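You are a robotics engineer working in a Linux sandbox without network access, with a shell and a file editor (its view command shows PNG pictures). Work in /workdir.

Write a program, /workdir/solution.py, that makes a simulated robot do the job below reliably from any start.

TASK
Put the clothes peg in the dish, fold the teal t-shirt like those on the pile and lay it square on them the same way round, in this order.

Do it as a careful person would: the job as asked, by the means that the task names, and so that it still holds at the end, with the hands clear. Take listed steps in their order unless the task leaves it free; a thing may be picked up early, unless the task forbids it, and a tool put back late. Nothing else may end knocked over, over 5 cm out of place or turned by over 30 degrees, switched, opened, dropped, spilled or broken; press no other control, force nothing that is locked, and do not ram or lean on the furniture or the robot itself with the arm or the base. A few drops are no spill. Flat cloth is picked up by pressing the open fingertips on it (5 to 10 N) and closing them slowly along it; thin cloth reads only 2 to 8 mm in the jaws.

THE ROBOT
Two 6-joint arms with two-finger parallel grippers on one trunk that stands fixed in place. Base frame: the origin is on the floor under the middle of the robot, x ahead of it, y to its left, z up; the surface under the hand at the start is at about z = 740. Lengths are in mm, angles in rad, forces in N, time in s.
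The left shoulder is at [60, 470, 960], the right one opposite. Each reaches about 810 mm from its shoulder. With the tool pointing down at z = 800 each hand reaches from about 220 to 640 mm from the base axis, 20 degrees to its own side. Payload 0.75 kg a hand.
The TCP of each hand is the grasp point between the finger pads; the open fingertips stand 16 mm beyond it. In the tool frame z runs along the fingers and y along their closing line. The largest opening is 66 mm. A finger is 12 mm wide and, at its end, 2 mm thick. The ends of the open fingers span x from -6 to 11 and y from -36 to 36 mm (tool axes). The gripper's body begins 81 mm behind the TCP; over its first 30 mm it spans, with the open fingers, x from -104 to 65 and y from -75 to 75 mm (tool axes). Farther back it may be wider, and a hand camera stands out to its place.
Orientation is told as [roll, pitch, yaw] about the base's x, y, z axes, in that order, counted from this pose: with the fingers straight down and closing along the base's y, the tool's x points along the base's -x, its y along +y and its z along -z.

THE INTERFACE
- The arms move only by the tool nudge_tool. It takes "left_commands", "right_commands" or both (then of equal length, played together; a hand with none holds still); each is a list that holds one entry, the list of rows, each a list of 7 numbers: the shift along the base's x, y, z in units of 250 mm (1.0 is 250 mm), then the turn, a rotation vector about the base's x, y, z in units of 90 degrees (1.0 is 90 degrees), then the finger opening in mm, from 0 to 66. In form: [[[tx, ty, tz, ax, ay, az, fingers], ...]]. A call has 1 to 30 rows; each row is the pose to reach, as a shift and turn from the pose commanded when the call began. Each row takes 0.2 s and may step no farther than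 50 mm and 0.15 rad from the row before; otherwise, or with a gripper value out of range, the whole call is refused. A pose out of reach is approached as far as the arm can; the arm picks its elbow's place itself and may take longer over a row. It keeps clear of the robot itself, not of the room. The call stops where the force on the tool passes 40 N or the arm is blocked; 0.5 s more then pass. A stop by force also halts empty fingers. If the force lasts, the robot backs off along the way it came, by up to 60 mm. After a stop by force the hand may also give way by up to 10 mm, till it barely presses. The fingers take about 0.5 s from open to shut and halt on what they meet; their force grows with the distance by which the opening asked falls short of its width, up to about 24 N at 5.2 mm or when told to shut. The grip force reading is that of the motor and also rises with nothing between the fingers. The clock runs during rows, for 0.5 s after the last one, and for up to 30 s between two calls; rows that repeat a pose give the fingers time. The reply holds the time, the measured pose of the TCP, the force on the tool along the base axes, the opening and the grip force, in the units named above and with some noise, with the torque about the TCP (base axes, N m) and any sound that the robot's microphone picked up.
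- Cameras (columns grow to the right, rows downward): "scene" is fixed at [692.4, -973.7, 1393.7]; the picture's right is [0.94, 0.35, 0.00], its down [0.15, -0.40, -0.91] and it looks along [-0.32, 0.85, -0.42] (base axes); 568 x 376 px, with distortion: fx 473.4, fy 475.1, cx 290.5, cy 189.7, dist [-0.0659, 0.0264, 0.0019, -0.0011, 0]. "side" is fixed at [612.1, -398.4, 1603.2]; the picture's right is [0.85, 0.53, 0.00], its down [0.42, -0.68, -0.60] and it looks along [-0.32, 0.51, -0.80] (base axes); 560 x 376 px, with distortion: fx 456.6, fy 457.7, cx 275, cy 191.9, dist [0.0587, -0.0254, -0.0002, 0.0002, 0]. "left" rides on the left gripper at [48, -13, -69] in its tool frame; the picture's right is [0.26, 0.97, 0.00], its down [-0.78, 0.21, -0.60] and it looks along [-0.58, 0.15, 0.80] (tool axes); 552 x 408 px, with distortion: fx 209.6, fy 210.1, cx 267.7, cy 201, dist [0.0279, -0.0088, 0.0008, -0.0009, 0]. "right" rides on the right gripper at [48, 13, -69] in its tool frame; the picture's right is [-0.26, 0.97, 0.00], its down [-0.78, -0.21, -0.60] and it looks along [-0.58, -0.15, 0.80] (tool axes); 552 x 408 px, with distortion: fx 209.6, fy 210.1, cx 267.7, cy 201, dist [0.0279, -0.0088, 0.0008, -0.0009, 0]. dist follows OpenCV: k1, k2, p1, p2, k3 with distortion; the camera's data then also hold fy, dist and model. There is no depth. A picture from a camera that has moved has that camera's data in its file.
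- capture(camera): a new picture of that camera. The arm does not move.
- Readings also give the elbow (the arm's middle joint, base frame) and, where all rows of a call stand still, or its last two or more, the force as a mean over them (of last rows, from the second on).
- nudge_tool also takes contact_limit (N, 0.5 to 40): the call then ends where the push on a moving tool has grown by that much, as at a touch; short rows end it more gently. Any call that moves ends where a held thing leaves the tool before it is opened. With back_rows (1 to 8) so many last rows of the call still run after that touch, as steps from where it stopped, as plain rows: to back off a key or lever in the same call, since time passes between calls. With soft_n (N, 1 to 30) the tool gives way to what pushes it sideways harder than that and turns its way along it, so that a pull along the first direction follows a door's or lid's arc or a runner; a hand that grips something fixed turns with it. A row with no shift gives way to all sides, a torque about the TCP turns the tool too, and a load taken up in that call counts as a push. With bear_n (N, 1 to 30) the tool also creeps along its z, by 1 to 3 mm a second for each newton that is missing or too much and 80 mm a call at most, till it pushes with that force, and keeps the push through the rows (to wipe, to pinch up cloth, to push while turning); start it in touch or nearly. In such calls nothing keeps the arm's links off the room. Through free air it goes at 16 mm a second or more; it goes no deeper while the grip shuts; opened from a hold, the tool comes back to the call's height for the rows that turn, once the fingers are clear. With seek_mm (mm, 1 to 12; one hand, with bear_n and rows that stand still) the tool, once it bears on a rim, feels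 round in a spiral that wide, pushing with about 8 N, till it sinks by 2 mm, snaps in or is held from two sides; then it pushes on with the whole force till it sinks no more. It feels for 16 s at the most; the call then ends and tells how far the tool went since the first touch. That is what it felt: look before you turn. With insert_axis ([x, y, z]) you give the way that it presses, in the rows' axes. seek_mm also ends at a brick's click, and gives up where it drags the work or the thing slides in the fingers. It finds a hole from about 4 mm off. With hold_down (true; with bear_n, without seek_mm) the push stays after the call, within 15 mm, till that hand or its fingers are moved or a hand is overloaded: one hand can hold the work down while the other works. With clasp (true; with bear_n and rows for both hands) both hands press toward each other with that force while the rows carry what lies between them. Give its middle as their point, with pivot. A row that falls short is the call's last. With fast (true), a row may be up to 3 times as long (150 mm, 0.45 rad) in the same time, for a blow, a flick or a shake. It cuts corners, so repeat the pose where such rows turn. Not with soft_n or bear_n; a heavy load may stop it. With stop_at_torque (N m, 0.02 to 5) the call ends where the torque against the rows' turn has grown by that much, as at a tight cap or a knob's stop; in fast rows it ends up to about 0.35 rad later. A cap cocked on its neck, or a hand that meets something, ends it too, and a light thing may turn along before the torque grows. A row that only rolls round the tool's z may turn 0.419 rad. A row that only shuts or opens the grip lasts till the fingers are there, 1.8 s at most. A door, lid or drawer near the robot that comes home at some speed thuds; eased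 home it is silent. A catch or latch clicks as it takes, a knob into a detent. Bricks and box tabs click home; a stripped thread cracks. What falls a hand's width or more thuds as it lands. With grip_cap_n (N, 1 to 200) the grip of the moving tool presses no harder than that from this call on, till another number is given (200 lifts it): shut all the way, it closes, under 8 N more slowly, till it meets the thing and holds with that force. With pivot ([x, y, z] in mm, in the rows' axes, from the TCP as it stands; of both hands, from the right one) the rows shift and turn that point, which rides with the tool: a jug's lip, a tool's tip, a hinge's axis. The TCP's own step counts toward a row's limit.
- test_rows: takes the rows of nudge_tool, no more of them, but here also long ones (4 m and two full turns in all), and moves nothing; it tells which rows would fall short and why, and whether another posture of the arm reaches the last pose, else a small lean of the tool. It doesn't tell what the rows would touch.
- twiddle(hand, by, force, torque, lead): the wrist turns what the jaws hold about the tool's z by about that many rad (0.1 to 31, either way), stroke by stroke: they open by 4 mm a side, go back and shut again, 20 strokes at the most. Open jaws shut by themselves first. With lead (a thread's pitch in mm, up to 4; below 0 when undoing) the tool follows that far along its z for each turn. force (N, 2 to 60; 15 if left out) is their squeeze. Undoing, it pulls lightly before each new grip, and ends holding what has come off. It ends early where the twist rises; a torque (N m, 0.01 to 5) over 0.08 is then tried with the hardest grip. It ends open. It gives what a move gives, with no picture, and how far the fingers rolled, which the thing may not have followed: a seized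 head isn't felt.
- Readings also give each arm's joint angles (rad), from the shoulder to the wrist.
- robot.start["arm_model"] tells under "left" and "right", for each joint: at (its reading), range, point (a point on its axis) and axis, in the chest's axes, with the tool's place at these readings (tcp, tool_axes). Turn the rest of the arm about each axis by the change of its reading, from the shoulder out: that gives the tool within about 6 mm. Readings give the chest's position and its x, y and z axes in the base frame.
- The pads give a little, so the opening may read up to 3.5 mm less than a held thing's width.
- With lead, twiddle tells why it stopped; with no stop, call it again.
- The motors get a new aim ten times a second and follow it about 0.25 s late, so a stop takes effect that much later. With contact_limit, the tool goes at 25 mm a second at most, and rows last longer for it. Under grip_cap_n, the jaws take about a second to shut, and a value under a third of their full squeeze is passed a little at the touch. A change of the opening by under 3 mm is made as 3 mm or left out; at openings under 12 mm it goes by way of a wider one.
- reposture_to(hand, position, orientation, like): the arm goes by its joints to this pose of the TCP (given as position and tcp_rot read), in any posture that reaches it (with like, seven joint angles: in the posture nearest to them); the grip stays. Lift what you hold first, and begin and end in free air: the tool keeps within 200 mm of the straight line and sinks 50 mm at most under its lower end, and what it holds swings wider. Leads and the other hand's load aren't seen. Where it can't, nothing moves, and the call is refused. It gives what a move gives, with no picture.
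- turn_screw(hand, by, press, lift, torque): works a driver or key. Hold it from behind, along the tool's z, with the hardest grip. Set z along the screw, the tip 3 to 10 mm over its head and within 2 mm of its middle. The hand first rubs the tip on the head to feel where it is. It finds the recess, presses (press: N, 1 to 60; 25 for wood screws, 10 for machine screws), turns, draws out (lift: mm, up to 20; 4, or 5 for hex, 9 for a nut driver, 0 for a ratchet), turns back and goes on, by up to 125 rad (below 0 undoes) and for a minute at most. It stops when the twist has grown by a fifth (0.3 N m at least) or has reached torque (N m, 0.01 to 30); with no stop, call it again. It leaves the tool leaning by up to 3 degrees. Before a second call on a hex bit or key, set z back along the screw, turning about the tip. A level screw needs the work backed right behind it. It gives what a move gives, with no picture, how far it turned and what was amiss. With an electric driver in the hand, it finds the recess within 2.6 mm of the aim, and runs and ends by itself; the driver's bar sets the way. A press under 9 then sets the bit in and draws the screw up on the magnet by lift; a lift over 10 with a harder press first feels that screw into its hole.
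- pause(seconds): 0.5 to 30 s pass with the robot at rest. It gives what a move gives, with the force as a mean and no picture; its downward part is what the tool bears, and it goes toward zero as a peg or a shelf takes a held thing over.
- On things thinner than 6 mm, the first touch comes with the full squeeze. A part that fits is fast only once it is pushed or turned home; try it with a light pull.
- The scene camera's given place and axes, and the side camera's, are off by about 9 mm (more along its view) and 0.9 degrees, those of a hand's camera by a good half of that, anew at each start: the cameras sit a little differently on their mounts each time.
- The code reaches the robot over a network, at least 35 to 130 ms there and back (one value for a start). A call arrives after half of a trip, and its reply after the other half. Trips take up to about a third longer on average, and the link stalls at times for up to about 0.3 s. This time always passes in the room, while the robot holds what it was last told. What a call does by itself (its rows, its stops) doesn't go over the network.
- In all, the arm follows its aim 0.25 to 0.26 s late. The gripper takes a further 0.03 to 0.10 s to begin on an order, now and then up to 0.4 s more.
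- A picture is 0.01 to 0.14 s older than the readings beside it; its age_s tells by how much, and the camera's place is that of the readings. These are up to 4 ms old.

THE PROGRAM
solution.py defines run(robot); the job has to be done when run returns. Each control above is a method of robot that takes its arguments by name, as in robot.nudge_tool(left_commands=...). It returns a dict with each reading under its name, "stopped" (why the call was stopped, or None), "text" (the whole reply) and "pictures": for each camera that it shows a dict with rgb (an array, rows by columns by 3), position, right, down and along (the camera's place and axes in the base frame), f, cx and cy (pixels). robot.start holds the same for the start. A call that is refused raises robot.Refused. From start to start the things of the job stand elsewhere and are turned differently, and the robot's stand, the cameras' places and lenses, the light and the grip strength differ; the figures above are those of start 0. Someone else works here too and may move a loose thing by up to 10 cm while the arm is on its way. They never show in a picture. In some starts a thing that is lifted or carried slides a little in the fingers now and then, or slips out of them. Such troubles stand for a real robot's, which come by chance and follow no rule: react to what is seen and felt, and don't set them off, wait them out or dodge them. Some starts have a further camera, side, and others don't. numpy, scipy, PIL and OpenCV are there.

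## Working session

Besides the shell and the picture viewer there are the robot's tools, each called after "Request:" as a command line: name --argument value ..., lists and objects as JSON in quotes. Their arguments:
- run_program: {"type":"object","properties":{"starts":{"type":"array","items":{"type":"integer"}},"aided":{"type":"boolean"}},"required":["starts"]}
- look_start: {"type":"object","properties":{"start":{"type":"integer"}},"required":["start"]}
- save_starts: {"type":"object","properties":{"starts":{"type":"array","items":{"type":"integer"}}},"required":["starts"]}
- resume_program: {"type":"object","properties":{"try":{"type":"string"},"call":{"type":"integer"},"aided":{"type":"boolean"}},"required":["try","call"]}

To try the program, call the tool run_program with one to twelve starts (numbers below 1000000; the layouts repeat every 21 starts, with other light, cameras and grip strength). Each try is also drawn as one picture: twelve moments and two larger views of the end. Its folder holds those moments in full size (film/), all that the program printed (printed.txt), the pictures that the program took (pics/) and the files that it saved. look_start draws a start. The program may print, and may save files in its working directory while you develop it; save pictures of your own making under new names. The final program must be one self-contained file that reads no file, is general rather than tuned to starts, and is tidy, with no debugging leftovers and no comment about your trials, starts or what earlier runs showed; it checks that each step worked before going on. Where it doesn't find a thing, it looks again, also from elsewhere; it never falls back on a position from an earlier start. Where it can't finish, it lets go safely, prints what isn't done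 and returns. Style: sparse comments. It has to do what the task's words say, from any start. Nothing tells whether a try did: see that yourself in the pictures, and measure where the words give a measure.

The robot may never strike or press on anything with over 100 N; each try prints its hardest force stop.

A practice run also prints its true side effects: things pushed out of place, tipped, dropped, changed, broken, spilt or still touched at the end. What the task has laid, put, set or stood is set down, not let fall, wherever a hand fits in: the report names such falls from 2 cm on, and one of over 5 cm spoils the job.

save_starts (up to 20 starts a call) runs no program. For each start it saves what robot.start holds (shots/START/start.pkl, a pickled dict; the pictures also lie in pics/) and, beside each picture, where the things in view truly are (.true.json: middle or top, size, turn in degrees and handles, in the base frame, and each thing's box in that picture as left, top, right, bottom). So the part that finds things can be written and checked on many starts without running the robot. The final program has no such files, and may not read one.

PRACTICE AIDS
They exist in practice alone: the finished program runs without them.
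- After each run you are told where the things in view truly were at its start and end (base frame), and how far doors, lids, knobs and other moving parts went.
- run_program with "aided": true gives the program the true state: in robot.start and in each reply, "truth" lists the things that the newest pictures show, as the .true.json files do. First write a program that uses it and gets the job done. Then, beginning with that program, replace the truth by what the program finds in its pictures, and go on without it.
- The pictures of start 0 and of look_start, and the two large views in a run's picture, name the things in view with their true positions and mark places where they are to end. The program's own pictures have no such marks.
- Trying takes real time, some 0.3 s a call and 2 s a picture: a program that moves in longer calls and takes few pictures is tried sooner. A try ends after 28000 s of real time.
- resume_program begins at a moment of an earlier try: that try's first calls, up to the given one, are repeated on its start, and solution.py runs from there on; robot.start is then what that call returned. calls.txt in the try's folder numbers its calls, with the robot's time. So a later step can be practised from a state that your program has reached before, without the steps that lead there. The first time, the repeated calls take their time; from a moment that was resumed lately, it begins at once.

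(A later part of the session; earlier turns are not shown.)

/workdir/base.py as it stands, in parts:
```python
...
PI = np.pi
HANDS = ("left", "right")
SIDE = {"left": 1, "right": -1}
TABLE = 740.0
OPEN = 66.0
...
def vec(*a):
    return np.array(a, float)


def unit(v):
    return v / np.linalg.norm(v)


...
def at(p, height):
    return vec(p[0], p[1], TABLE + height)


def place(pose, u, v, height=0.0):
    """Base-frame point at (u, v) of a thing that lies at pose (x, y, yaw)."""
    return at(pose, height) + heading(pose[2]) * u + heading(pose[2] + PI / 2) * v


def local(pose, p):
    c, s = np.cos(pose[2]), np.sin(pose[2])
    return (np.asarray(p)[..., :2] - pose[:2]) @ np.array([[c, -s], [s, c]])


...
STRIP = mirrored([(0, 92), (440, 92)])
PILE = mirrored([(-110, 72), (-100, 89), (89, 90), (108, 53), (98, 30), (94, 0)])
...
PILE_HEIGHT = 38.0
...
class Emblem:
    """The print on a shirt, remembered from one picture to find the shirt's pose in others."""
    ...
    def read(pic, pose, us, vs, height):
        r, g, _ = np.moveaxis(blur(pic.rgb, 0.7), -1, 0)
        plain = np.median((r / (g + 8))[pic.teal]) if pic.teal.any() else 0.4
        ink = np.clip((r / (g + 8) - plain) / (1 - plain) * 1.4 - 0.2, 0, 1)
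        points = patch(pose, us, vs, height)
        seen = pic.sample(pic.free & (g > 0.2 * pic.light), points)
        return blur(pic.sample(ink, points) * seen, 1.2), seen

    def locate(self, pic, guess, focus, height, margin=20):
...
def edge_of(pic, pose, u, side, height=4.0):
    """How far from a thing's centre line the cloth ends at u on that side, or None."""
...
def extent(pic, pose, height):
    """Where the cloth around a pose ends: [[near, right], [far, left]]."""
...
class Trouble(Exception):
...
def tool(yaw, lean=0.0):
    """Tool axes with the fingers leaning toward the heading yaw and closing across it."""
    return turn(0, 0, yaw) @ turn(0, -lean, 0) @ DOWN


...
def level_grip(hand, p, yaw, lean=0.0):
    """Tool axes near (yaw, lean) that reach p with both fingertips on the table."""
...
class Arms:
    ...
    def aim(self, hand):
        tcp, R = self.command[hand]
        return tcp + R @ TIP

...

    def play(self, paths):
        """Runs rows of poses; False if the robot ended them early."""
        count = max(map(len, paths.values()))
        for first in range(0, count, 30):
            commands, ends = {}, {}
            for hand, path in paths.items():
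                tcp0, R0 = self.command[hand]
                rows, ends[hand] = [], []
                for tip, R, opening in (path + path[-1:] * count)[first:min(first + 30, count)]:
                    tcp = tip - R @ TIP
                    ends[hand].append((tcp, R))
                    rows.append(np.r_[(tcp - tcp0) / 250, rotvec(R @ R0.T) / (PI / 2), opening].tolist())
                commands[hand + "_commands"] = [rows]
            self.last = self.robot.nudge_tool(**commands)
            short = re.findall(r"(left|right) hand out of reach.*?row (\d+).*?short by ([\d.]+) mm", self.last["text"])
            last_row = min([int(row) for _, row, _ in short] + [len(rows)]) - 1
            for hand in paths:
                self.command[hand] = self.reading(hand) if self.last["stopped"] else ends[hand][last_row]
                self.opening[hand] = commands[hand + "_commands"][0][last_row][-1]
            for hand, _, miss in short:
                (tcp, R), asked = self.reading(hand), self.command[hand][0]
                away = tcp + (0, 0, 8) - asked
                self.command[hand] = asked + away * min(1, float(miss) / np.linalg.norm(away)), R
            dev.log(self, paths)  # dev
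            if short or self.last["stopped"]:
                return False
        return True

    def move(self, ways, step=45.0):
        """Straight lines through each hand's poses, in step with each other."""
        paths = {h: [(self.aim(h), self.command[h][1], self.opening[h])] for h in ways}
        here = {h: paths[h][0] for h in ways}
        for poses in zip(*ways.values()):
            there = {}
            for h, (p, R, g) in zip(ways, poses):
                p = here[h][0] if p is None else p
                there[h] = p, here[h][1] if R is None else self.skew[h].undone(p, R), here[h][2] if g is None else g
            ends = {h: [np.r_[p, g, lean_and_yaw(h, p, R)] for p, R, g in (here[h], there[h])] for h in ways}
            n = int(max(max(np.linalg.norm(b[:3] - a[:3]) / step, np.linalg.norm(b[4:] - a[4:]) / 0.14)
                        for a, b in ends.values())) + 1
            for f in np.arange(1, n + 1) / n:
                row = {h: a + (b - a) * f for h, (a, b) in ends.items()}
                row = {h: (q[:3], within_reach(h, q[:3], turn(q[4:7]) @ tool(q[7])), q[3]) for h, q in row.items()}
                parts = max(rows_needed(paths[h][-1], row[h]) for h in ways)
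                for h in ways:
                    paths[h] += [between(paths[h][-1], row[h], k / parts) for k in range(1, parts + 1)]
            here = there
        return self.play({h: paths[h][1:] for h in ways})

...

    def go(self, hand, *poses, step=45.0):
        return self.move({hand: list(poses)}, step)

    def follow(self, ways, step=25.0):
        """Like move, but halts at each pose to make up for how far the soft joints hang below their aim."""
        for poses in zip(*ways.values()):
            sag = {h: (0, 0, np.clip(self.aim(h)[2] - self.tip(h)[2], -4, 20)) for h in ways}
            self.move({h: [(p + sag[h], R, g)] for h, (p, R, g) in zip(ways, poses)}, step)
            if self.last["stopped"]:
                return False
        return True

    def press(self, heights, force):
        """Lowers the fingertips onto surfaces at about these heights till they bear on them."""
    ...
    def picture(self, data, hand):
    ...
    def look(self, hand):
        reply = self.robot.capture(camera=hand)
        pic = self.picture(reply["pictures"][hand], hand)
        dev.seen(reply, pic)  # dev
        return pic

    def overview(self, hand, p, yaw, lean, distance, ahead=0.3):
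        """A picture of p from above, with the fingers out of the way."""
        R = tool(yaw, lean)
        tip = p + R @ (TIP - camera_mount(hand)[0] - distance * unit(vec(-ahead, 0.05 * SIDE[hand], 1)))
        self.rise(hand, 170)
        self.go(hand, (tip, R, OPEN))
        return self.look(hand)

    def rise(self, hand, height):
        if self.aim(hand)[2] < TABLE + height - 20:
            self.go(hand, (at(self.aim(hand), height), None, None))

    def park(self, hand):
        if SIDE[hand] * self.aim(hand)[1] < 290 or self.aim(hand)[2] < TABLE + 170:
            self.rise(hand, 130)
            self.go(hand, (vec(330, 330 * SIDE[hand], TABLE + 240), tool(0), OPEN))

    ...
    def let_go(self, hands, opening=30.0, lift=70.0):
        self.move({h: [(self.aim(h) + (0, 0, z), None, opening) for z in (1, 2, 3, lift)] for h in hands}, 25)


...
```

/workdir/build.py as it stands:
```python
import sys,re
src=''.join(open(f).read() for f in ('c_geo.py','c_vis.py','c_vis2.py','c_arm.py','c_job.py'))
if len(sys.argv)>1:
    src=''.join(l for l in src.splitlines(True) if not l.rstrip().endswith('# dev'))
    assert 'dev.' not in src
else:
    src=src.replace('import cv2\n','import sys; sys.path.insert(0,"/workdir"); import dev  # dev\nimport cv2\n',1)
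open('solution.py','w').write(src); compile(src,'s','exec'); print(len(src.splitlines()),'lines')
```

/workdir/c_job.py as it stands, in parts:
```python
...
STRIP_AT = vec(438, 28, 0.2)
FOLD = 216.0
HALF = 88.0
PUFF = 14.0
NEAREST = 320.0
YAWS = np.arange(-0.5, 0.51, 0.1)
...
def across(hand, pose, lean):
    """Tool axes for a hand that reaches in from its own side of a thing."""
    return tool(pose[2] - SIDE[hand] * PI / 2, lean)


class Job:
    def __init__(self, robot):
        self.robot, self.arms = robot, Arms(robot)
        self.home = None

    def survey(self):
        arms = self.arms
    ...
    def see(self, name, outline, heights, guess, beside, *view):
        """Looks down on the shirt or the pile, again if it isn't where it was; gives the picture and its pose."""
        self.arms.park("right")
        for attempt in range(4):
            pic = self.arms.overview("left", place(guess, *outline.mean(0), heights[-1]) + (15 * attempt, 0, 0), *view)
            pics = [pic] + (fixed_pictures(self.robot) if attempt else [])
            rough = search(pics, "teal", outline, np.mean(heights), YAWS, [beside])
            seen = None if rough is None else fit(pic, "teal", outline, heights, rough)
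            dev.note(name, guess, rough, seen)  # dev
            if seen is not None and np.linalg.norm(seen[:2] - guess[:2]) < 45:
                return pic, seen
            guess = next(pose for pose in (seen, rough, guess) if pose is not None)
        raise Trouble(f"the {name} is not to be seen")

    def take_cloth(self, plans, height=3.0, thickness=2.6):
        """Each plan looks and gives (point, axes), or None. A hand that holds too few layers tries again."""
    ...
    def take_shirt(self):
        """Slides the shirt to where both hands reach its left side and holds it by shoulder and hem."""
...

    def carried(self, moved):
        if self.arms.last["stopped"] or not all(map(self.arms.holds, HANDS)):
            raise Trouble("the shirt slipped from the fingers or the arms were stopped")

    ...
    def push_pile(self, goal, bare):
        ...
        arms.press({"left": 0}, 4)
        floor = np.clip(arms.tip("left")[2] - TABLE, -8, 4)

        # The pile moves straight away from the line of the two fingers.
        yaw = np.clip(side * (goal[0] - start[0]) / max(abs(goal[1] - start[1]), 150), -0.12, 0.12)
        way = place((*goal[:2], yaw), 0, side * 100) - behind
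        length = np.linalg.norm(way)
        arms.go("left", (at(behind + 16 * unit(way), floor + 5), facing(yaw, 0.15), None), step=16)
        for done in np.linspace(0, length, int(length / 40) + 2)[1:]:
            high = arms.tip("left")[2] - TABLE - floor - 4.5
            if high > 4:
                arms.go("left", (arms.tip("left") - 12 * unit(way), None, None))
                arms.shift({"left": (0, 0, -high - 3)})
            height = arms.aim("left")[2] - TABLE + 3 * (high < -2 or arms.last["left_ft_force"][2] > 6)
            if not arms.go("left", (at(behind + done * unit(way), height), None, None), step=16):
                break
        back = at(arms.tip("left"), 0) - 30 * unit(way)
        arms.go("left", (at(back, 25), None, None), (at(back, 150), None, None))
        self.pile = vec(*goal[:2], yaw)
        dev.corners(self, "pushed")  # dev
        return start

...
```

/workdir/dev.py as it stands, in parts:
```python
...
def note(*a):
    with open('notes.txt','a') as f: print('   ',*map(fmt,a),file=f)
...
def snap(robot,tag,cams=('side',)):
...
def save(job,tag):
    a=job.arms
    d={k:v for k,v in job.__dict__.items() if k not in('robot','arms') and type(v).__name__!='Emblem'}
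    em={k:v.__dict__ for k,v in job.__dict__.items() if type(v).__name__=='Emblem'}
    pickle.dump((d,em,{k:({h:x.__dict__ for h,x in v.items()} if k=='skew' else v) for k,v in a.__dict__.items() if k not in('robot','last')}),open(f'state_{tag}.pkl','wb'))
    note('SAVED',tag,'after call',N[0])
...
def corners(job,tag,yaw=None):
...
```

```bash
cd /workdir; grep -h "^    landing" runs/01[89]*/notes.txt runs/02*/notes.txt | awk '{printf "%s:%s ", substr($2,1,1), $NF}'; echo; grep -h "^    landing" runs/01[89]*/notes.txt runs/02*/notes.txt | grep -c None;  grep -h "^    middle" runs/01[89]*/notes.txt runs/02*/notes.txt | awk '{printf "%s:%s/%s ", substr($2,1,1), $(NF-1), $NF}'; echo; grep -h "^    packet" runs/02*/notes.txt | cut -c1-100
```

```text
l:0.99 r:0.99 l:0.99 r:0.99 l:0.98 r:0.98 l:0.99 r:0.98 l:0.98 r:0.99 l:0.99 r:0.99 l:0.99 r:0.99 l:0.99 r:0.99 l:0.99 r:0.99 l:0.99 r:0.99 l:0.98 r:0.98 l:0.99 r:0.99 l:0.98 r:0.99 l:0.99 r:0.99 l:0.99 r:0.99 l:0.99 r:0.99 l:0.99 r:0.99 l:0.99 r:0.99 l:0.99 r:0.99 l:0.99 r:0.99 l:0.99 r:0.99 l:0.99 r:0.99 l:1.00 r:0.98 l:0.99 r:0.99 l:0.99 r:0.99 l:0.99 r:0.99 l:0.99 r:0.97 l:0.99 r:1.00 l:0.99 r:0.99 l:0.99 r:0.99 l:0.99 r:0.99 l:0.99 r:0.99 
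0
l:0.92/92 r:0.97/85 l:0.91/90 r:0.98/87 l:0.97/103 r:0.98/98 l:0.89/95 r:0.97/75 l:0.97/88 r:0.98/87 l:0.90/83 r:0.96/103 l:0.94/91 r:0.96/83 l:0.94/80 r:0.99/99 l:0.94/86 r:0.98/88 l:0.94/84 r:0.99/77 l:0.93/83 r:0.96/95 l:0.95/87 r:0.98/74 l:0.93/85 r:0.99/83 l:0.93/89 r:0.93/103 l:0.92/84 r:0.98/82 l:0.91/78 r:1.00/85 l:0.97/90 r:0.99/87 l:0.96/88 r:0.99/84 l:0.94/83 r:0.98/88 l:0.95/86 r:0.98/78 l:0.92/85 r:0.98/83 l:0.96/80 r:0.98/91 l:0.97/85 r:0.97/78 l:0.96/79 r:1.00/83 l:0.94/86 r:0.98/82 l:0.93/85 r:0.99/85 l:0.95/85 r:0.96/94 l:0.94/84 r:0.98/78 l:0.95/78 r:1.00/83 l:0.96/81 r:0.99/94 l:0.95/89 r:0.99/82 l:0.96/83 r:1.00/78 
    packet [316,225,0.02] [[10,-1.70],0.03] 0.90 [[-2.0,-12],[10,12]]
    packet [363,224,-0.03] [[14,3.5],0.10] 0.87 [[4.0,4.0],[14,12]]
    packet [346,244,-0.03] [[7.5,4.9],0.12] 0.89 [[-4.0,-2.0],[12,24]]
    packet [343,239,-0.01] [[6.5,-3.1],0.15] 0.90 [[-6.0,2.0],[8.0,8.0]]
    packet [359,242,-0.02] [[7.3,6.8],0.10] 0.90 [[-2.0,-8.0],[10,16]]
    packet [324,241,0.08] [[12,0.54],0.04] 0.90 [[-6.0,-12],[12,10]]
    packet [352,238,0.00] [[6.6,-9.6],0.06] 0.84 [[-4.0,-14],[6.0,12]]
    packet [362,241,0.03] [[12,-14],0.03] 0.84 [[4.0,-12],[14,-2.0]]
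```

View /workdir/runs/021_start24/snap_end.png

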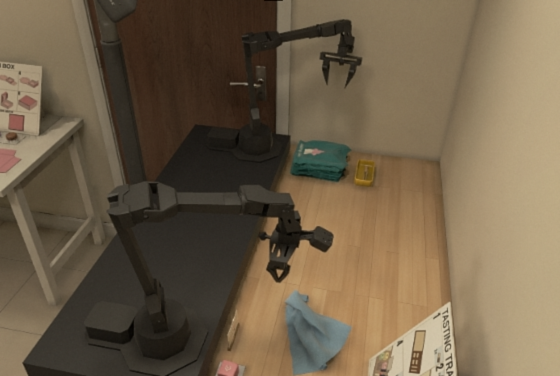

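```bash
cd /workdir; for r in $(ls -d runs/01[2-9]_* runs/02*); do c=$(grep -E "^    C end" $r/notes.txt | sed -E 's/.*\] (\[\[[^ ]*)$/\1/'); k=$(grep -E "^    K end" $r/notes.txt | awk '{print $3}'); case "$c" in "[[2"*|"[[30"*|"[[31"*|"[[32"*) echo "$r $c $k";; esac; done | cut -c6-150
```

```text
016_start43 [[320,438,1.00],[323,436,1.00]] 
017_start24 [[288,539,0.00],[288,537,0.00]] 
017_start33 [[303,428,5.0],[305,426,2.0]] 
017_start36 [[319,547,20],[314,544,14]] 
017_start43 [[302,438,4.0],[307,438,3.0]] 
018_start24 [[303,542,11],[310,535,7.0]] 
018_start34 [[292,421,9.0],[291,418,9.0]] 
019_start24 [[309,542,2.0],[312,539,2.0]] [[-87,-88],[104,-79],[101,108],[-95,84]]
019_start34 [[313,431,1.00],[312,423,3.0]] [[-93,-105],[112,-95],[102,115],[-86,95]]
021_start24 [[314,537,2.0],[318,530,0.00]] [[-95,-89],[100,-81],[93,107],[-94,83]]
021_start34 [[317,426,1.00],[318,420,0.00]] [[-97,-96],[100,-93],[104,92],[-101,87]]
```

```bash
cd /workdir; cp c_job.py c_job_v21.bak; cp c_arm.py c_arm_v21.bak; python3 - <<'E'
import re
a=open('c_arm.py').read()
def sub(s,o,n):
    assert s.count(o)==1,(s.count(o),o)
    return s.replace(o,n)
a=sub(a,'def play(self, paths):','def play(self, paths, **options):')
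a=sub(a,'self.robot.nudge_tool(**commands)','self.robot.nudge_tool(**commands, **options)')
a=sub(a,'def move(self, ways, step=45.0):','def move(self, ways, step=45.0, **options):')
a=sub(a,'return self.play({h: paths[h][1:] for h in ways})','return self.play({h: paths[h][1:] for h in ways}, **options)')
a=sub(a,'''    def go(self, hand, *poses, step=45.0):
        return self.move({hand: list(poses)}, step)''','''    def go(self, hand, *poses, step=45.0, **options):
        return self.move({hand: list(poses)}, step, **options)''')
a=sub(a,'''    def follow(self, ways, step=25.0):
        """Like move, but halts at each pose to make up for how far the soft joints hang below their aim."""''','''    def follow(self, ways, step=25.0):
        """Like move, but halts at each pose to make up for how far the soft joints hang below their aim."""''')
a=sub(a,'''            if self.last["stopped"]:
                return False
        return True

    def press''','''            if self.last["stopped"]:
                return

    def press''')
open('c_arm.py','w').write(a)

s=open('c_job.py').read()
s=sub(s,'FOLD = 216.0','FOLD = 208.0')
s=sub(s,'NEAREST = 320.0','NEAREST = 332.0')
i=s.index('    def carried(self, moved):')
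s=s[:i]+'''    def check_hold(self):
        if self.arms.last["stopped"] or not all(map(self.arms.holds, HANDS)):
            raise Trouble("the shirt slipped from the fingers or the arms were stopped")

    def lay_strip(self):
        """Hangs the shirt from its left fold line and lays it to and fro, so that both sides end underneath."""
        arms = self.arms
        span = np.clip(np.linalg.norm((arms.tip("left") - arms.tip("right"))[:2]), 355, 380)
        dev.note("span", span)  # dev

        def lay(*points, step):
            arms.move({h: [(place(STRIP_AT, SIDE[h] * span / 2, v, z + 0.05 * min(z, 170) * (h == "left")),
                            tool(STRIP_AT[2]), None) for v, z in points] for h in HANDS}, step)
            self.check_hold()

        lay((70, 80), (70, 250), (72, 365), step=35)
        lay((72, 329), (-102, 173), step=25)
        lay((-68, 163), (8, 68), (67, 14), step=25)
        arms.let_go(HANDS)

    def see_strip(self):
        """Finds the strip by its print; tells whether it is as wide as the pile all along."""
        self.arms.park("right")
        for shift in (0, -50, 50):
            pic = self.arms.overview("left", place(STRIP_AT, 0, shift), PI / 2, -0.25, 410, 0.26)
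            guess = vec(*place(STRIP_AT, -216, 0)[:2], STRIP_AT[2])
            seen = self.emblem.locate(pic, guess, at(STRIP_AT, 0), PUFF, 60 if shift else 30)
            dev.note("strip", guess, seen, pic.score)  # dev
            if seen is not None:
                break
        else:
            raise Trouble("the shirt's print is not to be seen")
        self.strip = seen
        edges = [[edge_of(pic, seen, u, side) for side in (1, -1)] for u in (40, 130, 216, 300, 380)]
        dev.note("edges", np.array(edges, float).T)  # dev
        dev.snap(self.robot, "strip")  # dev
        widths = [sum(pair) for pair in edges if None not in pair]
        return bool(widths) and np.median(widths) > 155 and max(widths) < 215

    def fold_sides(self):
        def again(hand, u):
            p = place(self.strip, u, HALF - 8)
            return lambda attempt: (p, level_grip(hand, p, self.strip[2]))

        self.take_shirt()
        for attempt in range(3):
            if attempt:
                self.take_cloth({"left": again("left", 400), "right": again("right", 32)}, 7)
            self.lay_strip()
            if self.see_strip():
                return
        raise Trouble("the shirt's sides would not stay tucked under")

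    # ---- the pile

    def see_pile(self):
        beside = None if self.stacked else (self.strip, STRIP)
        heights = [8, 54 if self.stacked else 30]
        pic, self.pile = self.see("pile", PILE, heights, self.pile, beside, 1.45, -0.25, 390, 0.27)
        return pic

    def push_pile(self, goal):
        """Slides the pile sideways with both open fingers against its lowest shirt."""
        arms, start = self.arms, self.pile
        side = np.sign(start[1] - goal[1])

        def facing(yaw, lean):
            return tool(yaw - side * PI / 2, lean)

        # On the left, the hand first leans in to keep clear of the wall.
        arms.rise("left", 150)
        arms.go("left", (place(start, 0, side * 30, 190), facing(start[2], -0.2 * side), OPEN),
                (place(start, 0, side * 95, 150), None, None), (place(start, 0, side * 112, 100), None, None))
        pic = arms.look("left")
        seen = None if self.stacked else self.pile_emblem.locate(pic, start, at(start, 0), PILE_HEIGHT, 25)
        start = start if seen is None else vec(*seen[:2], start[2])
        edge = edge_of(pic, start, 0, side, 6)
        dev.note("edge", self.pile, seen, edge)  # dev
        if seen is None and (edge is None or not 62 < edge < 120) and not self.stacked:
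            return
        if self.home is None:
            self.home = start
        behind = place(start, 0, side * (119 if edge is None else np.clip(edge, 75, 115) + 30))
        arms.go("left", (at(behind, 70), None, None), (at(behind, 16), None, None), step=25)
        arms.press({"left": 0}, 4)
        floor = np.clip(arms.tip("left")[2] - TABLE, -8, 4)

        # The pile moves straight away from the line of the two fingers.
        yaw = np.clip(1.4 * side * (goal[0] - start[0]) / max(abs(goal[1] - start[1]), 150), -0.12, 0.12)
        way = place((*goal[:2], yaw), 0, side * 100) - behind
        length = np.linalg.norm(way)
        arms.go("left", (at(behind + 16 * unit(way), floor + 5), facing(yaw, 0.15), None), step=16)
        for done in np.linspace(0, length, int(length / 40) + 2)[1:]:
            high = arms.tip("left")[2] - TABLE - floor - 4.5
            if high > 4:
                arms.go("left", (arms.tip("left") - 12 * unit(way), None, None))
                arms.shift({"left": (0, 0, -high - 1)})
            height = arms.aim("left")[2] - TABLE + 3 * (high < -2 or arms.last["left_ft_force"][2] > 6)
            if not arms.go("left", (at(behind + done * unit(way), height), None, None), step=16, contact_limit=22):
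                break
        tip = at(arms.tip("left"), 0)
        arms.go("left", (at(tip - 30 * unit(way), 25), None, None), (at(tip - 30 * unit(way), 150), None, None))
        self.pile = vec(*(tip + 100 * unit(way))[:2], yaw)
        dev.corners(self, "pushed")  # dev

    def move_pile(self, goal, within):
        """Pushes the pile till it is seen at its goal; gives that picture."""
        for _ in range(5):
            self.push_pile(goal)
            pic = self.see_pile()
            if -35 < self.pile[1] - goal[1] < within and abs(self.pile[2]) < 0.3:
                return pic
        raise Trouble("the pile would not slide into place")

    def sight_landing(self):
        """The pile's pose as the two hands see it from where they are to let go, or None."""
        arms, seen = self.arms, []
        for hand in HANDS:
            arms.rise(hand, 150)
            arms.go(hand, (place(self.pile, -70, SIDE[hand] * 90, PILE_HEIGHT + 80), across(hand, self.pile, 0.4), OPEN))
            pic = arms.look(hand)
            seen.append(self.pile_emblem.locate(pic, self.pile, place(self.pile, -90, SIDE[hand] * 70), PILE_HEIGHT, 25))
            dev.note("landing", hand, self.pile, seen[-1], pic.score)  # dev
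            arms.go(hand, (place(self.strip, FOLD, SIDE[hand] * 180, 150), across(hand, self.strip, 0.4), OPEN))
        seen = [pose for pose in seen if pose is not None]
        return np.mean(seen, 0) if seen else None

    def bring_pile(self):
        """The right hand cannot reach the pile, so the left one slides it up to the strip."""
        pic = self.see_pile()
        self.pile_emblem = Emblem(pic, self.pile, (-104, 60), PILE_HEIGHT)
        x = max(self.pile[0], NEAREST)
        y = next(y for y in range(150, 900, 2) if local(self.strip, (x + 100, y - 94))[1] > 116)
        for _ in range(3):
            pic = self.move_pile(vec(x, y), 20)
            self.bare = self.pile, extent(pic, self.pile, 30)
            dev.note("bare", self.bare)  # dev
            landing = self.sight_landing()
            if landing is not None:
                return landing
            self.see_pile()
        raise Trouble("the pile's print is not to be seen")

    def take_middle(self):
        """Pinches both edges of the strip's middle; gives the points and how far each lies off the fold line."""
        arms, views = self.arms, {}

        def middle_plan(hand):
            def plan(attempt):
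                side, R = SIDE[hand], across(hand, self.strip, 0.4)
                for v, height in ((95, 68), (115, 120)):
                    arms.rise(hand, 80)
                    arms.go(hand, (place(self.strip, FOLD, side * v, height), R, OPEN))
                    pic = arms.look(hand)
                    views[hand] = seen = self.emblem.locate(pic, self.strip, place(self.strip, FOLD, side * 70), PUFF)
                    edge = None if seen is None else edge_of(pic, seen, FOLD, side)
                    dev.note("middle", hand, seen, pic.score, edge)  # dev
                    if edge is not None:
                        return place(seen, FOLD, side * (edge - 24 - 3 * attempt)), R
            return plan

        for _ in range(3):
            held = self.take_cloth({h: middle_plan(h) for h in HANDS}, 7, 3.8)
            if held:
                return held, {h: local(views[h], held[h])[0] - FOLD for h in HANDS}
            self.see_strip()
        raise Trouble("the strip's edges are not to be seen")

    def fold_onto_pile(self):
        """Lifts the strip by its middle and draws both halves over the pile's far edge."""
        arms, landing = self.arms, self.bring_pile()
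        held, along = self.take_middle()
        half = np.linalg.norm(held["left"] - held["right"]) / 2
        dev.note("off", along, half)  # dev
        self.fold = held, along, half, landing  # dev
        dev.save(self, "pinched")  # dev

        # The collar half tends to swing left, so the way over the pile is turned a little to the right.
        track = landing - (0, 2, 0.03)

        # Hands that lean inward keep the tucked sides from springing open.
        def lean(h, ease=0.0):
            return 1.1 - 0.1 * SIDE[h] - 0.6 * ease

        def over(h, u, z, ease=0.0):
            return place(track, u + along[h], SIDE[h] * half, z), across(h, track, lean(h, ease)), None

        arms.move({h: [(at(held[h], 90), None, None), (at(held[h], 180), across(h, self.strip, lean(h)), None),
                       (at(held[h], 265), None, None), (at((held[h] + over(h, 175, 0)[0]) / 2, 265), None, None),
                       over(h, 175, 260)] for h in HANDS}, 40)
        self.check_hold()
        way = [(160, 243), (145, 224), (110, 204), (65, 179), (20, 150), (-25, 120, 0.25), (-62, 92, 0.6),
               (-95, 67, 1), (-99, 60, 1)]
        arms.follow({h: [over(h, *w) for w in way] for h in HANDS})
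        self.check_hold()
        arms.let_go(HANDS)
        self.stacked = True
        arms.move({h: [(place(track, 0, SIDE[h] * 200, 200), None, OPEN)] for h in HANDS})
        self.square_up()

    def overhang(self):
        """How far the cloth stands out beyond the bare pile: [[near, right], [far, left]]."""
        pose, bare = self.bare
        self.pile = pose
        pic = self.see_pile()
        top = self.emblem.locate(pic, vec(*place(pose, -330, 0)[:2], pose[2]), at(pose, 0), 62, 25)
        dev.note("packet", pose, None if top is None else (local(pose, place(top, 330, 0)), top[2] - pose[2]), pic.score, extent(pic, pose, 45) - bare, self.pile)  # dev
        if top is None:
            raise Trouble("the shirt does not lie collar up on the pile")
        return (extent(pic, pose, 45) - bare) * [[-1], [1]]

    def pat(self, side):
        """Pushes in what overhangs the pile at one shoulder."""
        arms, pose = self.arms, self.bare[0]
        R = tool(pose[2] - side * PI / 2)
        arms.go("left", *[(place(pose, 50, side * v, z), R, OPEN) for v, z in ((145, 150), (150, 40))])
        arms.follow({"left": [(place(pose, 50, side * v, 30), None, None) for v in (140, 101)]}, 15)
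        arms.go("left", *[(place(pose, 50, side * v, z), None, None) for v, z in ((125, 35), (130, 150))])

    def square_up(self):
        out = self.overhang()
        dev.corners(self, "laid")  # dev
        dev.save(self, "laid")  # dev
        if out[:, 1].max() > 18:
            self.pat(1 if out[1, 1] > out[0, 1] else -1)
            out = self.overhang()
            dev.corners(self, "patted")  # dev
        if out.max() > 30:
            raise Trouble("the shirt does not lie square on the pile")

    def set_down(self):
        """Lowers and lets go whatever a step that failed has left in the hands."""
        arms = self.arms
        for hand in filter(arms.holds, HANDS):
            arms.go(hand, (at(arms.aim(hand), 5), None, None), step=20, contact_limit=18)
            arms.let_go([hand])

    def return_pile(self):
        if self.home is not None:
            self.arms.park("right")
            self.move_pile(vec(max(self.home[0], NEAREST), self.home[1]), 35)

    def clear_hands(self):
        for hand in HANDS:
            self.arms.park(hand)


def attempt(what, step):
    try:
        step()
    except Exception as trouble:
        import traceback; dev.note(traceback.format_exc())  # dev
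        print(f"Not done: {what} ({trouble}).")
        return False
    return True


def run(robot):
    job = Job(robot)
    steps = [("finding the things", job.survey), ("putting the peg in the dish", job.put_peg_in_dish),
             ("folding the shirt", job.fold_sides), ("laying it on the pile", job.fold_onto_pile)]
    while steps and attempt(", ".join(what for what, _ in steps), steps[0][1]):
        steps.pop(0)
    attempt("letting go", job.set_down)
    attempt("sliding the pile back", job.return_pile)
    attempt("clearing the hands", job.clear_hands)
    dev.corners(job, "end")  # dev
'''
s=sub(s,'''        self.home = None

    def survey''','''        self.peg = self.dish = self.shirt = self.strip = self.pile = None
        self.emblem = self.pile_emblem = self.home = self.bare = None
        self.stacked = False

    def survey''')
s=sub(s,'YAWS, [beside])','YAWS, [beside] if beside else [])')
s=s.replace('def attempt(what, step)','def done(what, step)').replace('while steps and attempt(','while steps and done(').replace('    attempt("','    done("')
s=s.replace('for done in np.linspace(0, length','for far in np.linspace(0, length').replace('behind + done * unit(way)','behind + far * unit(way)')
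open('c_job.py','w').write(s)
E
python3 build.py && cp solution.py base.py; python3 -m pyflakes solution.py 2>&1 | head
```

```text
1200 lines
python3.13: No module named pyflakes
```

```bash
cd /workdir; python3 - <<'E'
def sub(s,o,n):
    assert s.count(o)==1,(s.count(o),o)
    return s.replace(o,n)
s=open('c_job.py').read()
s=sub(s,'def push_pile(self, goal):','def push_pile(self, goal, looked_again):')
s=sub(s,'''        if seen is None and (edge is None or not 62 < edge < 120) and not self.stacked:
            return
''','''        found = edge is not None and 60 < edge < 125 and (self.stacked or seen is not None)
        if not (found or looked_again):
            return
''')
s=sub(s,'''        for _ in range(5):
            self.push_pile(goal)
''','''        for attempt in range(5):
            self.push_pile(goal, attempt > 0)
''')
s=sub(s,'''        arms = self.arms
        for hand in filter(arms.holds, HANDS):
            arms.go(hand, (at(arms.aim(hand), 5), None, None), step=20, contact_limit=18)
            arms.let_go([hand])
''','''        arms, hands = self.arms, list(filter(self.arms.holds, HANDS))
        if hands:
            arms.move({h: [(at(arms.aim(h), 5), None, None)] for h in hands}, 20, contact_limit=18)
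            arms.let_go(hands)
''')
open('c_job.py','w').write(s)
E
python3 build.py && cp solution.py base.py
```

```text
1201 lines
```

Request:
run_program --starts '[126,127,130,132,138,140,142,144]' --aided true

```text
start 126: the program ran to its end; ended at 240 s after 147 calls; force stops 0; side effects: none; picture: runs/022_start126/film.png
truly, at the start (base frame, mm): clothes peg middle [393.0, -178.0, 748.0], turned 162.0 degrees; class dish top [545.0, 460.0, 745.0], turned -90.0 degrees; teal t-shirt middle [468.0, 90.0, 742.0], its own corners (two of the hem, then the upper outer ends) [[237.0, 257.0, 742.0], [237.0, -76.0, 742.0], [583.0, -162.0, 743.0], [583.0, 342.0, 743.0]], the middle of its top edge [671.0, 90.0, 742.0], 100% lying open; folded teal t-shirt middle [361.0, 442.0, 771.0], turned -84.0 degrees; folded teal t-shirt middle [361.0, 448.0, 750.0], turned -87.0 degrees; napkin middle [440.0, -330.0, 755.0], its own corners [[436.0, -238.0, 741.0], [396.0, -324.0, 741.0], [435.0, -487.0, 741.0], [569.0, -301.0, 741.0]], 31% lying open; dish middle [545.0, 460.0, 755.0], turned -90.0 degrees; flavour card middle [255.0, -410.0, 773.0], turned -90.0 degrees
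truly, at the end (base frame, mm): clothes peg middle [532.0, 455.0, 753.0], turned 93.0 degrees; class dish top [540.0, 461.0, 745.0], turned -87.0 degrees; teal t-shirt middle [342.0, 430.0, 796.0], its own corners (two of the hem, then the upper outer ends) [[439.0, 480.0, 787.0], [431.0, 422.0, 793.0], [397.0, 447.0, 786.0], [398.0, 386.0, 808.0]], the middle of its top edge [453.0, 441.0, 783.0], 27% lying open; flavour card middle [255.0, -410.0, 773.0], turned -90.0 degrees; napkin middle [440.0, -330.0, 755.0], its own corners [[436.0, -238.0, 741.0], [396.0, -324.0, 741.0], [435.0, -487.0, 741.0], [569.0, -301.0, 741.0]], 31% lying open; iced petit four middle [277.0, -530.0, 764.0], turned -96.0 degrees; folded teal t-shirt middle [352.0, 433.0, 771.0], turned -84.0 degrees; folded teal t-shirt middle [356.0, 432.0, 750.0], turned -85.0 degrees; iced petit four middle [277.0, -607.0, 763.0], turned -92.0 degrees; dish middle [540.0, 461.0, 755.0], turned -87.0 degrees; sample plate middle [277.0, -645.0, 743.0], turned -90.0 degrees; door lever middle [39.0, 672.0, 1021.0], turned to -0.0 degrees (shut 0.0, open 40.0); iced petit four middle [277.0, -684.0, 763.0], turned -86.0 degrees
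truly, parts that move: door lever turns from 0 (shut) to 40 (open) degrees: -0 at the start, -0 to -0 on the way, -0 at the end

start 127: the program ran to its end; ended at 201 s after 115 calls; force stops 0; side effects: none; picture: runs/022_start127/film.png
truly, at the start (base frame, mm): clothes peg middle [304.0, -147.0, 748.0], turned 124.0 degrees; class dish top [495.0, 460.0, 745.0], turned -90.0 degrees; teal t-shirt middle [418.0, 90.0, 742.0], its own corners (two of the hem, then the upper outer ends) [[187.0, 256.0, 742.0], [187.0, -77.0, 742.0], [533.0, -163.0, 743.0], [533.0, 342.0, 743.0]], the middle of its top edge [621.0, 90.0, 742.0], 100% lying open; folded teal t-shirt middle [309.0, 442.0, 771.0], turned -86.0 degrees; folded teal t-shirt middle [310.0, 447.0, 750.0], turned -89.0 degrees; napkin middle [390.0, -330.0, 755.0], its own corners [[386.0, -238.0, 741.0], [346.0, -324.0, 741.0], [384.0, -487.0, 741.0], [519.0, -301.0, 741.0]], 31% lying open; dish middle [495.0, 460.0, 755.0], turned -90.0 degrees
truly, at the end (base frame, mm): clothes peg middle [494.0, 428.0, 767.0], turned 91.0 degrees; class dish top [496.0, 460.0, 745.0], turned -90.0 degrees; teal t-shirt middle [307.0, 446.0, 799.0], its own corners (two of the hem, then the upper outer ends) [[413.0, 499.0, 787.0], [388.0, 428.0, 786.0], [350.0, 455.0, 791.0], [359.0, 396.0, 810.0]], the middle of its top edge [420.0, 455.0, 783.0], 25% lying open; napkin middle [390.0, -330.0, 755.0], its own corners [[386.0, -238.0, 741.0], [346.0, -324.0, 741.0], [384.0, -487.0, 741.0], [519.0, -301.0, 741.0]], 31% lying open; flavour card middle [205.0, -410.0, 773.0], turned -90.0 degrees; iced petit four middle [227.0, -530.0, 764.0], turned -96.0 degrees; folded teal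 t-shirt middle [325.0, 445.0, 771.0], turned -89.0 degrees; folded teal t-shirt middle [325.0, 441.0, 750.0], turned -90.0 degrees; dish middle [496.0, 460.0, 755.0], turned -90.0 degrees; iced petit four middle [227.0, -607.0, 763.0], turned -92.0 degrees; sample plate middle [227.0, -645.0, 743.0], turned -90.0 degrees; door lever middle [-11.0, 672.0, 1021.0], turned to -0.0 degrees (shut 0.0, open 40.0); iced petit four middle [227.0, -684.0, 763.0], turned -86.0 degrees
truly, parts that move: door lever turns from 0 (shut) to 40 (open) degrees: -0 at the start, -0 to -0 on the way, -0 at the end

start 130: the program ran to its end; ended at 225 s after 136 calls; force stops 0; side effects: none; picture: runs/022_start130/film.png
truly, at the start (base frame, mm): clothes peg middle [334.0, -112.0, 748.0], turned 7.0 degrees; class dish top [545.0, 460.0, 745.0], turned -90.0 degrees; teal t-shirt middle [468.0, 90.0, 742.0], its own corners (two of the hem, then the upper outer ends) [[237.0, 257.0, 742.0], [237.0, -76.0, 742.0], [583.0, -162.0, 743.0], [583.0, 342.0, 743.0]], the middle of its top edge [671.0, 90.0, 742.0], 100% lying open; folded teal t-shirt middle [363.0, 433.0, 771.0], turned -85.0 degrees; folded teal t-shirt middle [364.0, 439.0, 750.0], turned -88.0 degrees; dish middle [545.0, 460.0, 755.0], turned -90.0 degrees; napkin middle [440.0, -330.0, 755.0], its own corners [[436.0, -238.0, 741.0], [396.0, -324.0, 741.0], [435.0, -487.0, 741.0], [569.0, -301.0, 741.0]], 31% lying open; flavour card middle [255.0, -410.0, 773.0], turned -90.0 degrees
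truly, at the end (base frame, mm): clothes peg middle [544.0, 453.0, 753.0], turned -91.0 degrees; class dish top [546.0, 460.0, 745.0], turned -90.0 degrees; teal t-shirt middle [355.0, 441.0, 793.0], its own corners (two of the hem, then the upper outer ends) [[440.0, 465.0, 790.0], [423.0, 333.0, 771.0], [450.0, 440.0, 784.0], [398.0, 404.0, 795.0]], the middle of its top edge [469.0, 463.0, 783.0], 31% lying open; flavour card middle [255.0, -410.0, 773.0], turned -90.0 degrees; napkin middle [440.0, -330.0, 755.0], its own corners [[436.0, -238.0, 741.0], [396.0, -324.0, 741.0], [435.0, -487.0, 741.0], [569.0, -301.0, 741.0]], 31% lying open; iced petit four middle [277.0, -530.0, 764.0], turned -96.0 degrees; folded teal t-shirt middle [366.0, 439.0, 771.0], turned -90.0 degrees; folded teal t-shirt middle [368.0, 424.0, 750.0], turned -94.0 degrees; iced petit four middle [277.0, -607.0, 763.0], turned -92.0 degrees; dish middle [546.0, 460.0, 755.0], turned -90.0 degrees; sample plate middle [277.0, -645.0, 743.0], turned -90.0 degrees; door lever middle [39.0, 672.0, 1021.0], turned to -0.0 degrees (shut 0.0, open 40.0); iced petit four middle [277.0, -684.0, 763.0], turned -86.0 degrees
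truly, parts that move: door lever turns from 0 (shut) to 40 (open) degrees: -0 at the start, -0 to -0 on the way, -0 at the end

start 132: the program ran to its end; ended at 232 s after 129 calls; force stops 0; side effects: none; picture: runs/022_start132/film.png
truly, at the start (base frame, mm): clothes peg middle [315.0, -189.0, 748.0], turned -22.0 degrees; class dish top [545.0, 460.0, 745.0], turned -90.0 degrees; teal t-shirt middle [468.0, 90.0, 742.0], its own corners (two of the hem, then the upper outer ends) [[237.0, 257.0, 742.0], [237.0, -76.0, 742.0], [583.0, -162.0, 743.0], [583.0, 342.0, 743.0]], the middle of its top edge [671.0, 90.0, 742.0], 100% lying open; folded teal t-shirt middle [360.0, 428.0, 771.0], turned -90.0 degrees; folded teal t-shirt middle [358.0, 430.0, 750.0], turned -93.0 degrees; dish middle [545.0, 460.0, 755.0], turned -90.0 degrees; napkin middle [440.0, -330.0, 755.0], its own corners [[436.0, -238.0, 741.0], [396.0, -324.0, 741.0], [435.0, -487.0, 741.0], [569.0, -301.0, 741.0]], 31% lying open
truly, at the end (base frame, mm): clothes peg middle [544.0, 448.0, 753.0], turned -91.0 degrees; class dish top [545.0, 460.0, 745.0], turned -90.0 degrees; teal t-shirt middle [359.0, 427.0, 795.0], its own corners (two of the hem, then the upper outer ends) [[449.0, 430.0, 788.0], [437.0, 338.0, 794.0], [429.0, 411.0, 789.0], [421.0, 384.0, 797.0]], the middle of its top edge [477.0, 443.0, 787.0], 29% lying open; flavour card middle [255.0, -410.0, 773.0], turned -90.0 degrees; napkin middle [440.0, -330.0, 755.0], its own corners [[436.0, -238.0, 741.0], [396.0, -324.0, 741.0], [435.0, -487.0, 741.0], [569.0, -301.0, 741.0]], 31% lying open; iced petit four middle [277.0, -530.0, 764.0], turned -96.0 degrees; folded teal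 t-shirt middle [372.0, 426.0, 771.0], turned -95.0 degrees; folded teal t-shirt middle [369.0, 417.0, 750.0], turned -95.0 degrees; iced petit four middle [277.0, -607.0, 763.0], turned -92.0 degrees; dish middle [545.0, 460.0, 755.0], turned -90.0 degrees; sample plate middle [277.0, -645.0, 743.0], turned -90.0 degrees; door lever middle [39.0, 672.0, 1021.0], turned to -0.0 degrees (shut 0.0, open 40.0); iced petit four middle [277.0, -684.0, 763.0], turned -86.0 degrees
truly, parts that move: door lever turns from 0 (shut) to 40 (open) degrees: -0 at the start, -0 to -0 on the way, -0 at the end

start 138: the program ran to its end; ended at 196 s after 122 calls; force stops 0; side effects: none; picture: runs/022_start138/film.png
truly, at the start (base frame, mm): clothes peg middle [272.0, -132.0, 748.0], turned -128.0 degrees; class dish top [495.0, 460.0, 745.0], turned -90.0 degrees; teal t-shirt middle [418.0, 90.0, 742.0], its own corners (two of the hem, then the upper outer ends) [[187.0, 256.0, 742.0], [187.0, -77.0, 742.0], [533.0, -163.0, 743.0], [533.0, 342.0, 743.0]], the middle of its top edge [621.0, 90.0, 742.0], 100% lying open; dish middle [495.0, 460.0, 755.0], turned -90.0 degrees; folded teal t-shirt middle [309.0, 424.0, 771.0], turned -89.0 degrees; folded teal t-shirt middle [307.0, 428.0, 750.0], turned -91.0 degrees; napkin middle [390.0, -330.0, 755.0], its own corners [[386.0, -238.0, 741.0], [346.0, -324.0, 741.0], [384.0, -487.0, 741.0], [519.0, -301.0, 741.0]], 31% lying open
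truly, at the end (base frame, mm): clothes peg middle [483.0, 457.0, 753.0], turned -89.0 degrees; class dish top [490.0, 461.0, 745.0], turned -88.0 degrees; teal t-shirt middle [319.0, 436.0, 797.0], its own corners (two of the hem, then the upper outer ends) [[413.0, 450.0, 790.0], [419.0, 386.0, 783.0], [404.0, 448.0, 796.0], [368.0, 392.0, 806.0]], the middle of its top edge [419.0, 445.0, 789.0], 27% lying open; napkin middle [390.0, -330.0, 755.0], its own corners [[386.0, -238.0, 741.0], [346.0, -324.0, 741.0], [384.0, -487.0, 741.0], [519.0, -301.0, 741.0]], 31% lying open; flavour card middle [205.0, -410.0, 773.0], turned -90.0 degrees; iced petit four middle [227.0, -530.0, 764.0], turned -96.0 degrees; folded teal t-shirt middle [338.0, 436.0, 771.0], turned -93.0 degrees; folded teal t-shirt middle [334.0, 424.0, 750.0], turned -94.0 degrees; iced petit four middle [227.0, -607.0, 763.0], turned -92.0 degrees; dish middle [490.0, 461.0, 755.0], turned -88.0 degrees; sample plate middle [227.0, -645.0, 743.0], turned -90.0 degrees; door lever middle [-11.0, 672.0, 1021.0], turned to -0.0 degrees (shut 0.0, open 40.0); iced petit four middle [227.0, -684.0, 763.0], turned -86.0 degrees
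truly, parts that move: door lever turns from 0 (shut) to 40 (open) degrees: -0 at the start, -0 to -0 on the way, -0 at the end

start 140: the program ran to its end; ended at 223 s after 137 calls; force stops 0; side effects: none; picture: runs/022_start140/film.png
truly, at the start (base frame, mm): clothes peg middle [283.0, -108.0, 748.0], turned 17.0 degrees; class dish top [545.0, 460.0, 745.0], turned -90.0 degrees; teal t-shirt middle [468.0, 90.0, 742.0], its own corners (two of the hem, then the upper outer ends) [[237.0, 256.0, 742.0], [237.0, -77.0, 742.0], [583.0, -163.0, 743.0], [583.0, 342.0, 743.0]], the middle of its top edge [671.0, 90.0, 742.0], 100% lying open; folded teal t-shirt middle [354.0, 476.0, 771.0], turned -91.0 degrees; folded teal t-shirt middle [352.0, 478.0, 750.0], turned -94.0 degrees; dish middle [545.0, 460.0, 755.0], turned -90.0 degrees
truly, at the end (base frame, mm): clothes peg middle [544.0, 448.0, 753.0], turned -89.0 degrees; class dish top [547.0, 460.0, 745.0], turned -90.0 degrees; teal t-shirt middle [332.0, 482.0, 795.0], its own corners (two of the hem, then the upper outer ends) [[409.0, 542.0, 784.0], [425.0, 445.0, 788.0], [382.0, 520.0, 787.0], [387.0, 433.0, 805.0]], the middle of its top edge [455.0, 488.0, 783.0], 30% lying open; flavour card middle [255.0, -410.0, 773.0], turned -90.0 degrees; napkin middle [440.0, -330.0, 755.0], its own corners [[436.0, -238.0, 741.0], [396.0, -324.0, 741.0], [434.0, -487.0, 741.0], [569.0, -301.0, 741.0]], 31% lying open; iced petit four middle [277.0, -530.0, 764.0], turned -96.0 degrees; folded teal t-shirt middle [340.0, 480.0, 771.0], turned -86.0 degrees; folded teal t-shirt middle [345.0, 477.0, 750.0], turned -87.0 degrees; iced petit four middle [277.0, -607.0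, 763.0], turned -92.0 degrees; dish middle [547.0, 460.0, 755.0], turned -90.0 degrees; door lever middle [39.0, 672.0, 1021.0], turned to -0.0 degrees (shut 0.0, open 40.0); sample plate middle [277.0, -645.0, 743.0], turned -90.0 degrees; iced petit four middle [277.0, -684.0, 763.0], turned -86.0 degrees
truly, parts that move: door lever turns from 0 (shut) to 40 (open) degrees: -0 at the start, -0 to -0 on the way, -0 at the end

start 142: the program ran to its end; ended at 172 s after 84 calls; force stops 0; side effects: none; picture: runs/022_start142/film.png
truly, at the start (base frame, mm): clothes peg middle [314.0, -108.0, 748.0], turned 164.0 degrees; class dish top [545.0, 460.0, 745.0], turned -90.0 degrees; teal t-shirt middle [468.0, 90.0, 742.0], its own corners (two of the hem, then the upper outer ends) [[237.0, 257.0, 742.0], [237.0, -76.0, 742.0], [583.0, -162.0, 743.0], [583.0, 342.0, 743.0]], the middle of its top edge [671.0, 90.0, 742.0], 100% lying open; folded teal t-shirt middle [351.0, 454.0, 771.0], turned -91.0 degrees; folded teal t-shirt middle [349.0, 456.0, 750.0], turned -93.0 degrees; dish middle [545.0, 460.0, 755.0], turned -90.0 degrees; napkin middle [440.0, -330.0, 755.0], its own corners [[436.0, -238.0, 741.0], [396.0, -324.0, 741.0], [435.0, -487.0, 741.0], [569.0, -301.0, 741.0]], 31% lying open; door lever middle [39.0, 672.0, 1021.0], turned to -0.0 degrees (shut 0.0, open 40.0)
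truly, at the end (base frame, mm): clothes peg middle [543.0, 430.0, 766.0], turned 92.0 degrees; class dish top [545.0, 460.0, 745.0], turned -89.0 degrees; teal t-shirt middle [463.0, 23.0, 747.0], its own corners (two of the hem, then the upper outer ends) [[230.0, 10.0, 742.0], [253.0, -29.0, 741.0], [590.0, 71.0, 741.0], [593.0, -1.0, 746.0]], the middle of its top edge [646.0, 83.0, 742.0], 54% lying open; flavour card middle [255.0, -410.0, 773.0], turned -90.0 degrees; folded teal t-shirt middle [351.0, 454.0, 771.0], turned -91.0 degrees; napkin middle [440.0, -330.0, 755.0], its own corners [[436.0, -238.0, 741.0], [396.0, -324.0, 741.0], [435.0, -487.0, 741.0], [569.0, -301.0, 741.0]], 31% lying open; folded teal t-shirt middle [349.0, 456.0, 750.0], turned -93.0 degrees; iced petit four middle [277.0, -530.0, 764.0], turned -96.0 degrees; dish middle [545.0, 460.0, 755.0], turned -89.0 degrees; iced petit four middle [277.0, -607.0, 763.0], turned -92.0 degrees; sample plate middle [277.0, -645.0, 743.0], turned -90.0 degrees; iced petit four middle [277.0, -684.0, 763.0], turned -86.0 degrees
truly, parts that move: door lever turns from 0 (shut) to 40 (open) degrees: -0 at the start, -0 to -0 on the way, -0 at the end
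Not done: folding the shirt, laying it on the pile (the shirt's sides would not stay tucked under).

start 144: the program ran to its end; ended at 194 s after 114 calls; force stops 0; side effects: none; picture: runs/022_start144/film.png
truly, at the start (base frame, mm): clothes peg middle [266.0, -113.0, 748.0], turned 149.0 degrees; class dish top [495.0, 460.0, 745.0], turned -90.0 degrees; teal t-shirt middle [418.0, 90.0, 742.0], its own corners (two of the hem, then the upper outer ends) [[187.0, 256.0, 742.0], [187.0, -77.0, 742.0], [533.0, -163.0, 743.0], [533.0, 342.0, 743.0]], the middle of its top edge [621.0, 90.0, 742.0], 100% lying open; folded teal t-shirt middle [308.0, 446.0, 771.0], turned -88.0 degrees; folded teal t-shirt middle [306.0, 450.0, 750.0], turned -90.0 degrees; dish middle [495.0, 460.0, 755.0], turned -90.0 degrees; napkin middle [390.0, -330.0, 755.0], its own corners [[386.0, -238.0, 741.0], [346.0, -324.0, 741.0], [384.0, -487.0, 741.0], [519.0, -301.0, 741.0]], 31% lying open
truly, at the end (base frame, mm): clothes peg middle [491.0, 451.0, 753.0], turned 91.0 degrees; class dish top [495.0, 460.0, 745.0], turned -89.0 degrees; teal t-shirt middle [319.0, 445.0, 795.0], its own corners (two of the hem, then the upper outer ends) [[409.0, 462.0, 785.0], [407.0, 385.0, 786.0], [372.0, 478.0, 791.0], [356.0, 388.0, 805.0]], the middle of its top edge [436.0, 436.0, 783.0], 27% lying open; napkin middle [390.0, -330.0, 755.0], its own corners [[386.0, -238.0, 741.0], [346.0, -324.0, 741.0], [384.0, -487.0, 741.0], [519.0, -301.0, 741.0]], 31% lying open; flavour card middle [205.0, -410.0, 773.0], turned -90.0 degrees; iced petit four middle [227.0, -530.0, 764.0], turned -96.0 degrees; folded teal t-shirt middle [340.0, 445.0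, 771.0], turned -96.0 degrees; folded teal t-shirt middle [336.0, 436.0, 750.0], turned -96.0 degrees; iced petit four middle [227.0, -607.0, 763.0], turned -92.0 degrees; dish middle [495.0, 460.0, 755.0], turned -89.0 degrees; door lever middle [-11.0, 672.0, 1021.0], turned to -0.0 degrees (shut 0.0, open 40.0); sample plate middle [227.0, -645.0, 743.0], turned -90.0 degrees; iced petit four middle [227.0, -684.0, 763.0], turned -86.0 degrees
truly, parts that move: door lever turns from 0 (shut) to 40 (open) degrees: -0 at the start, -0 to -0 on the way, -0 at the end
```

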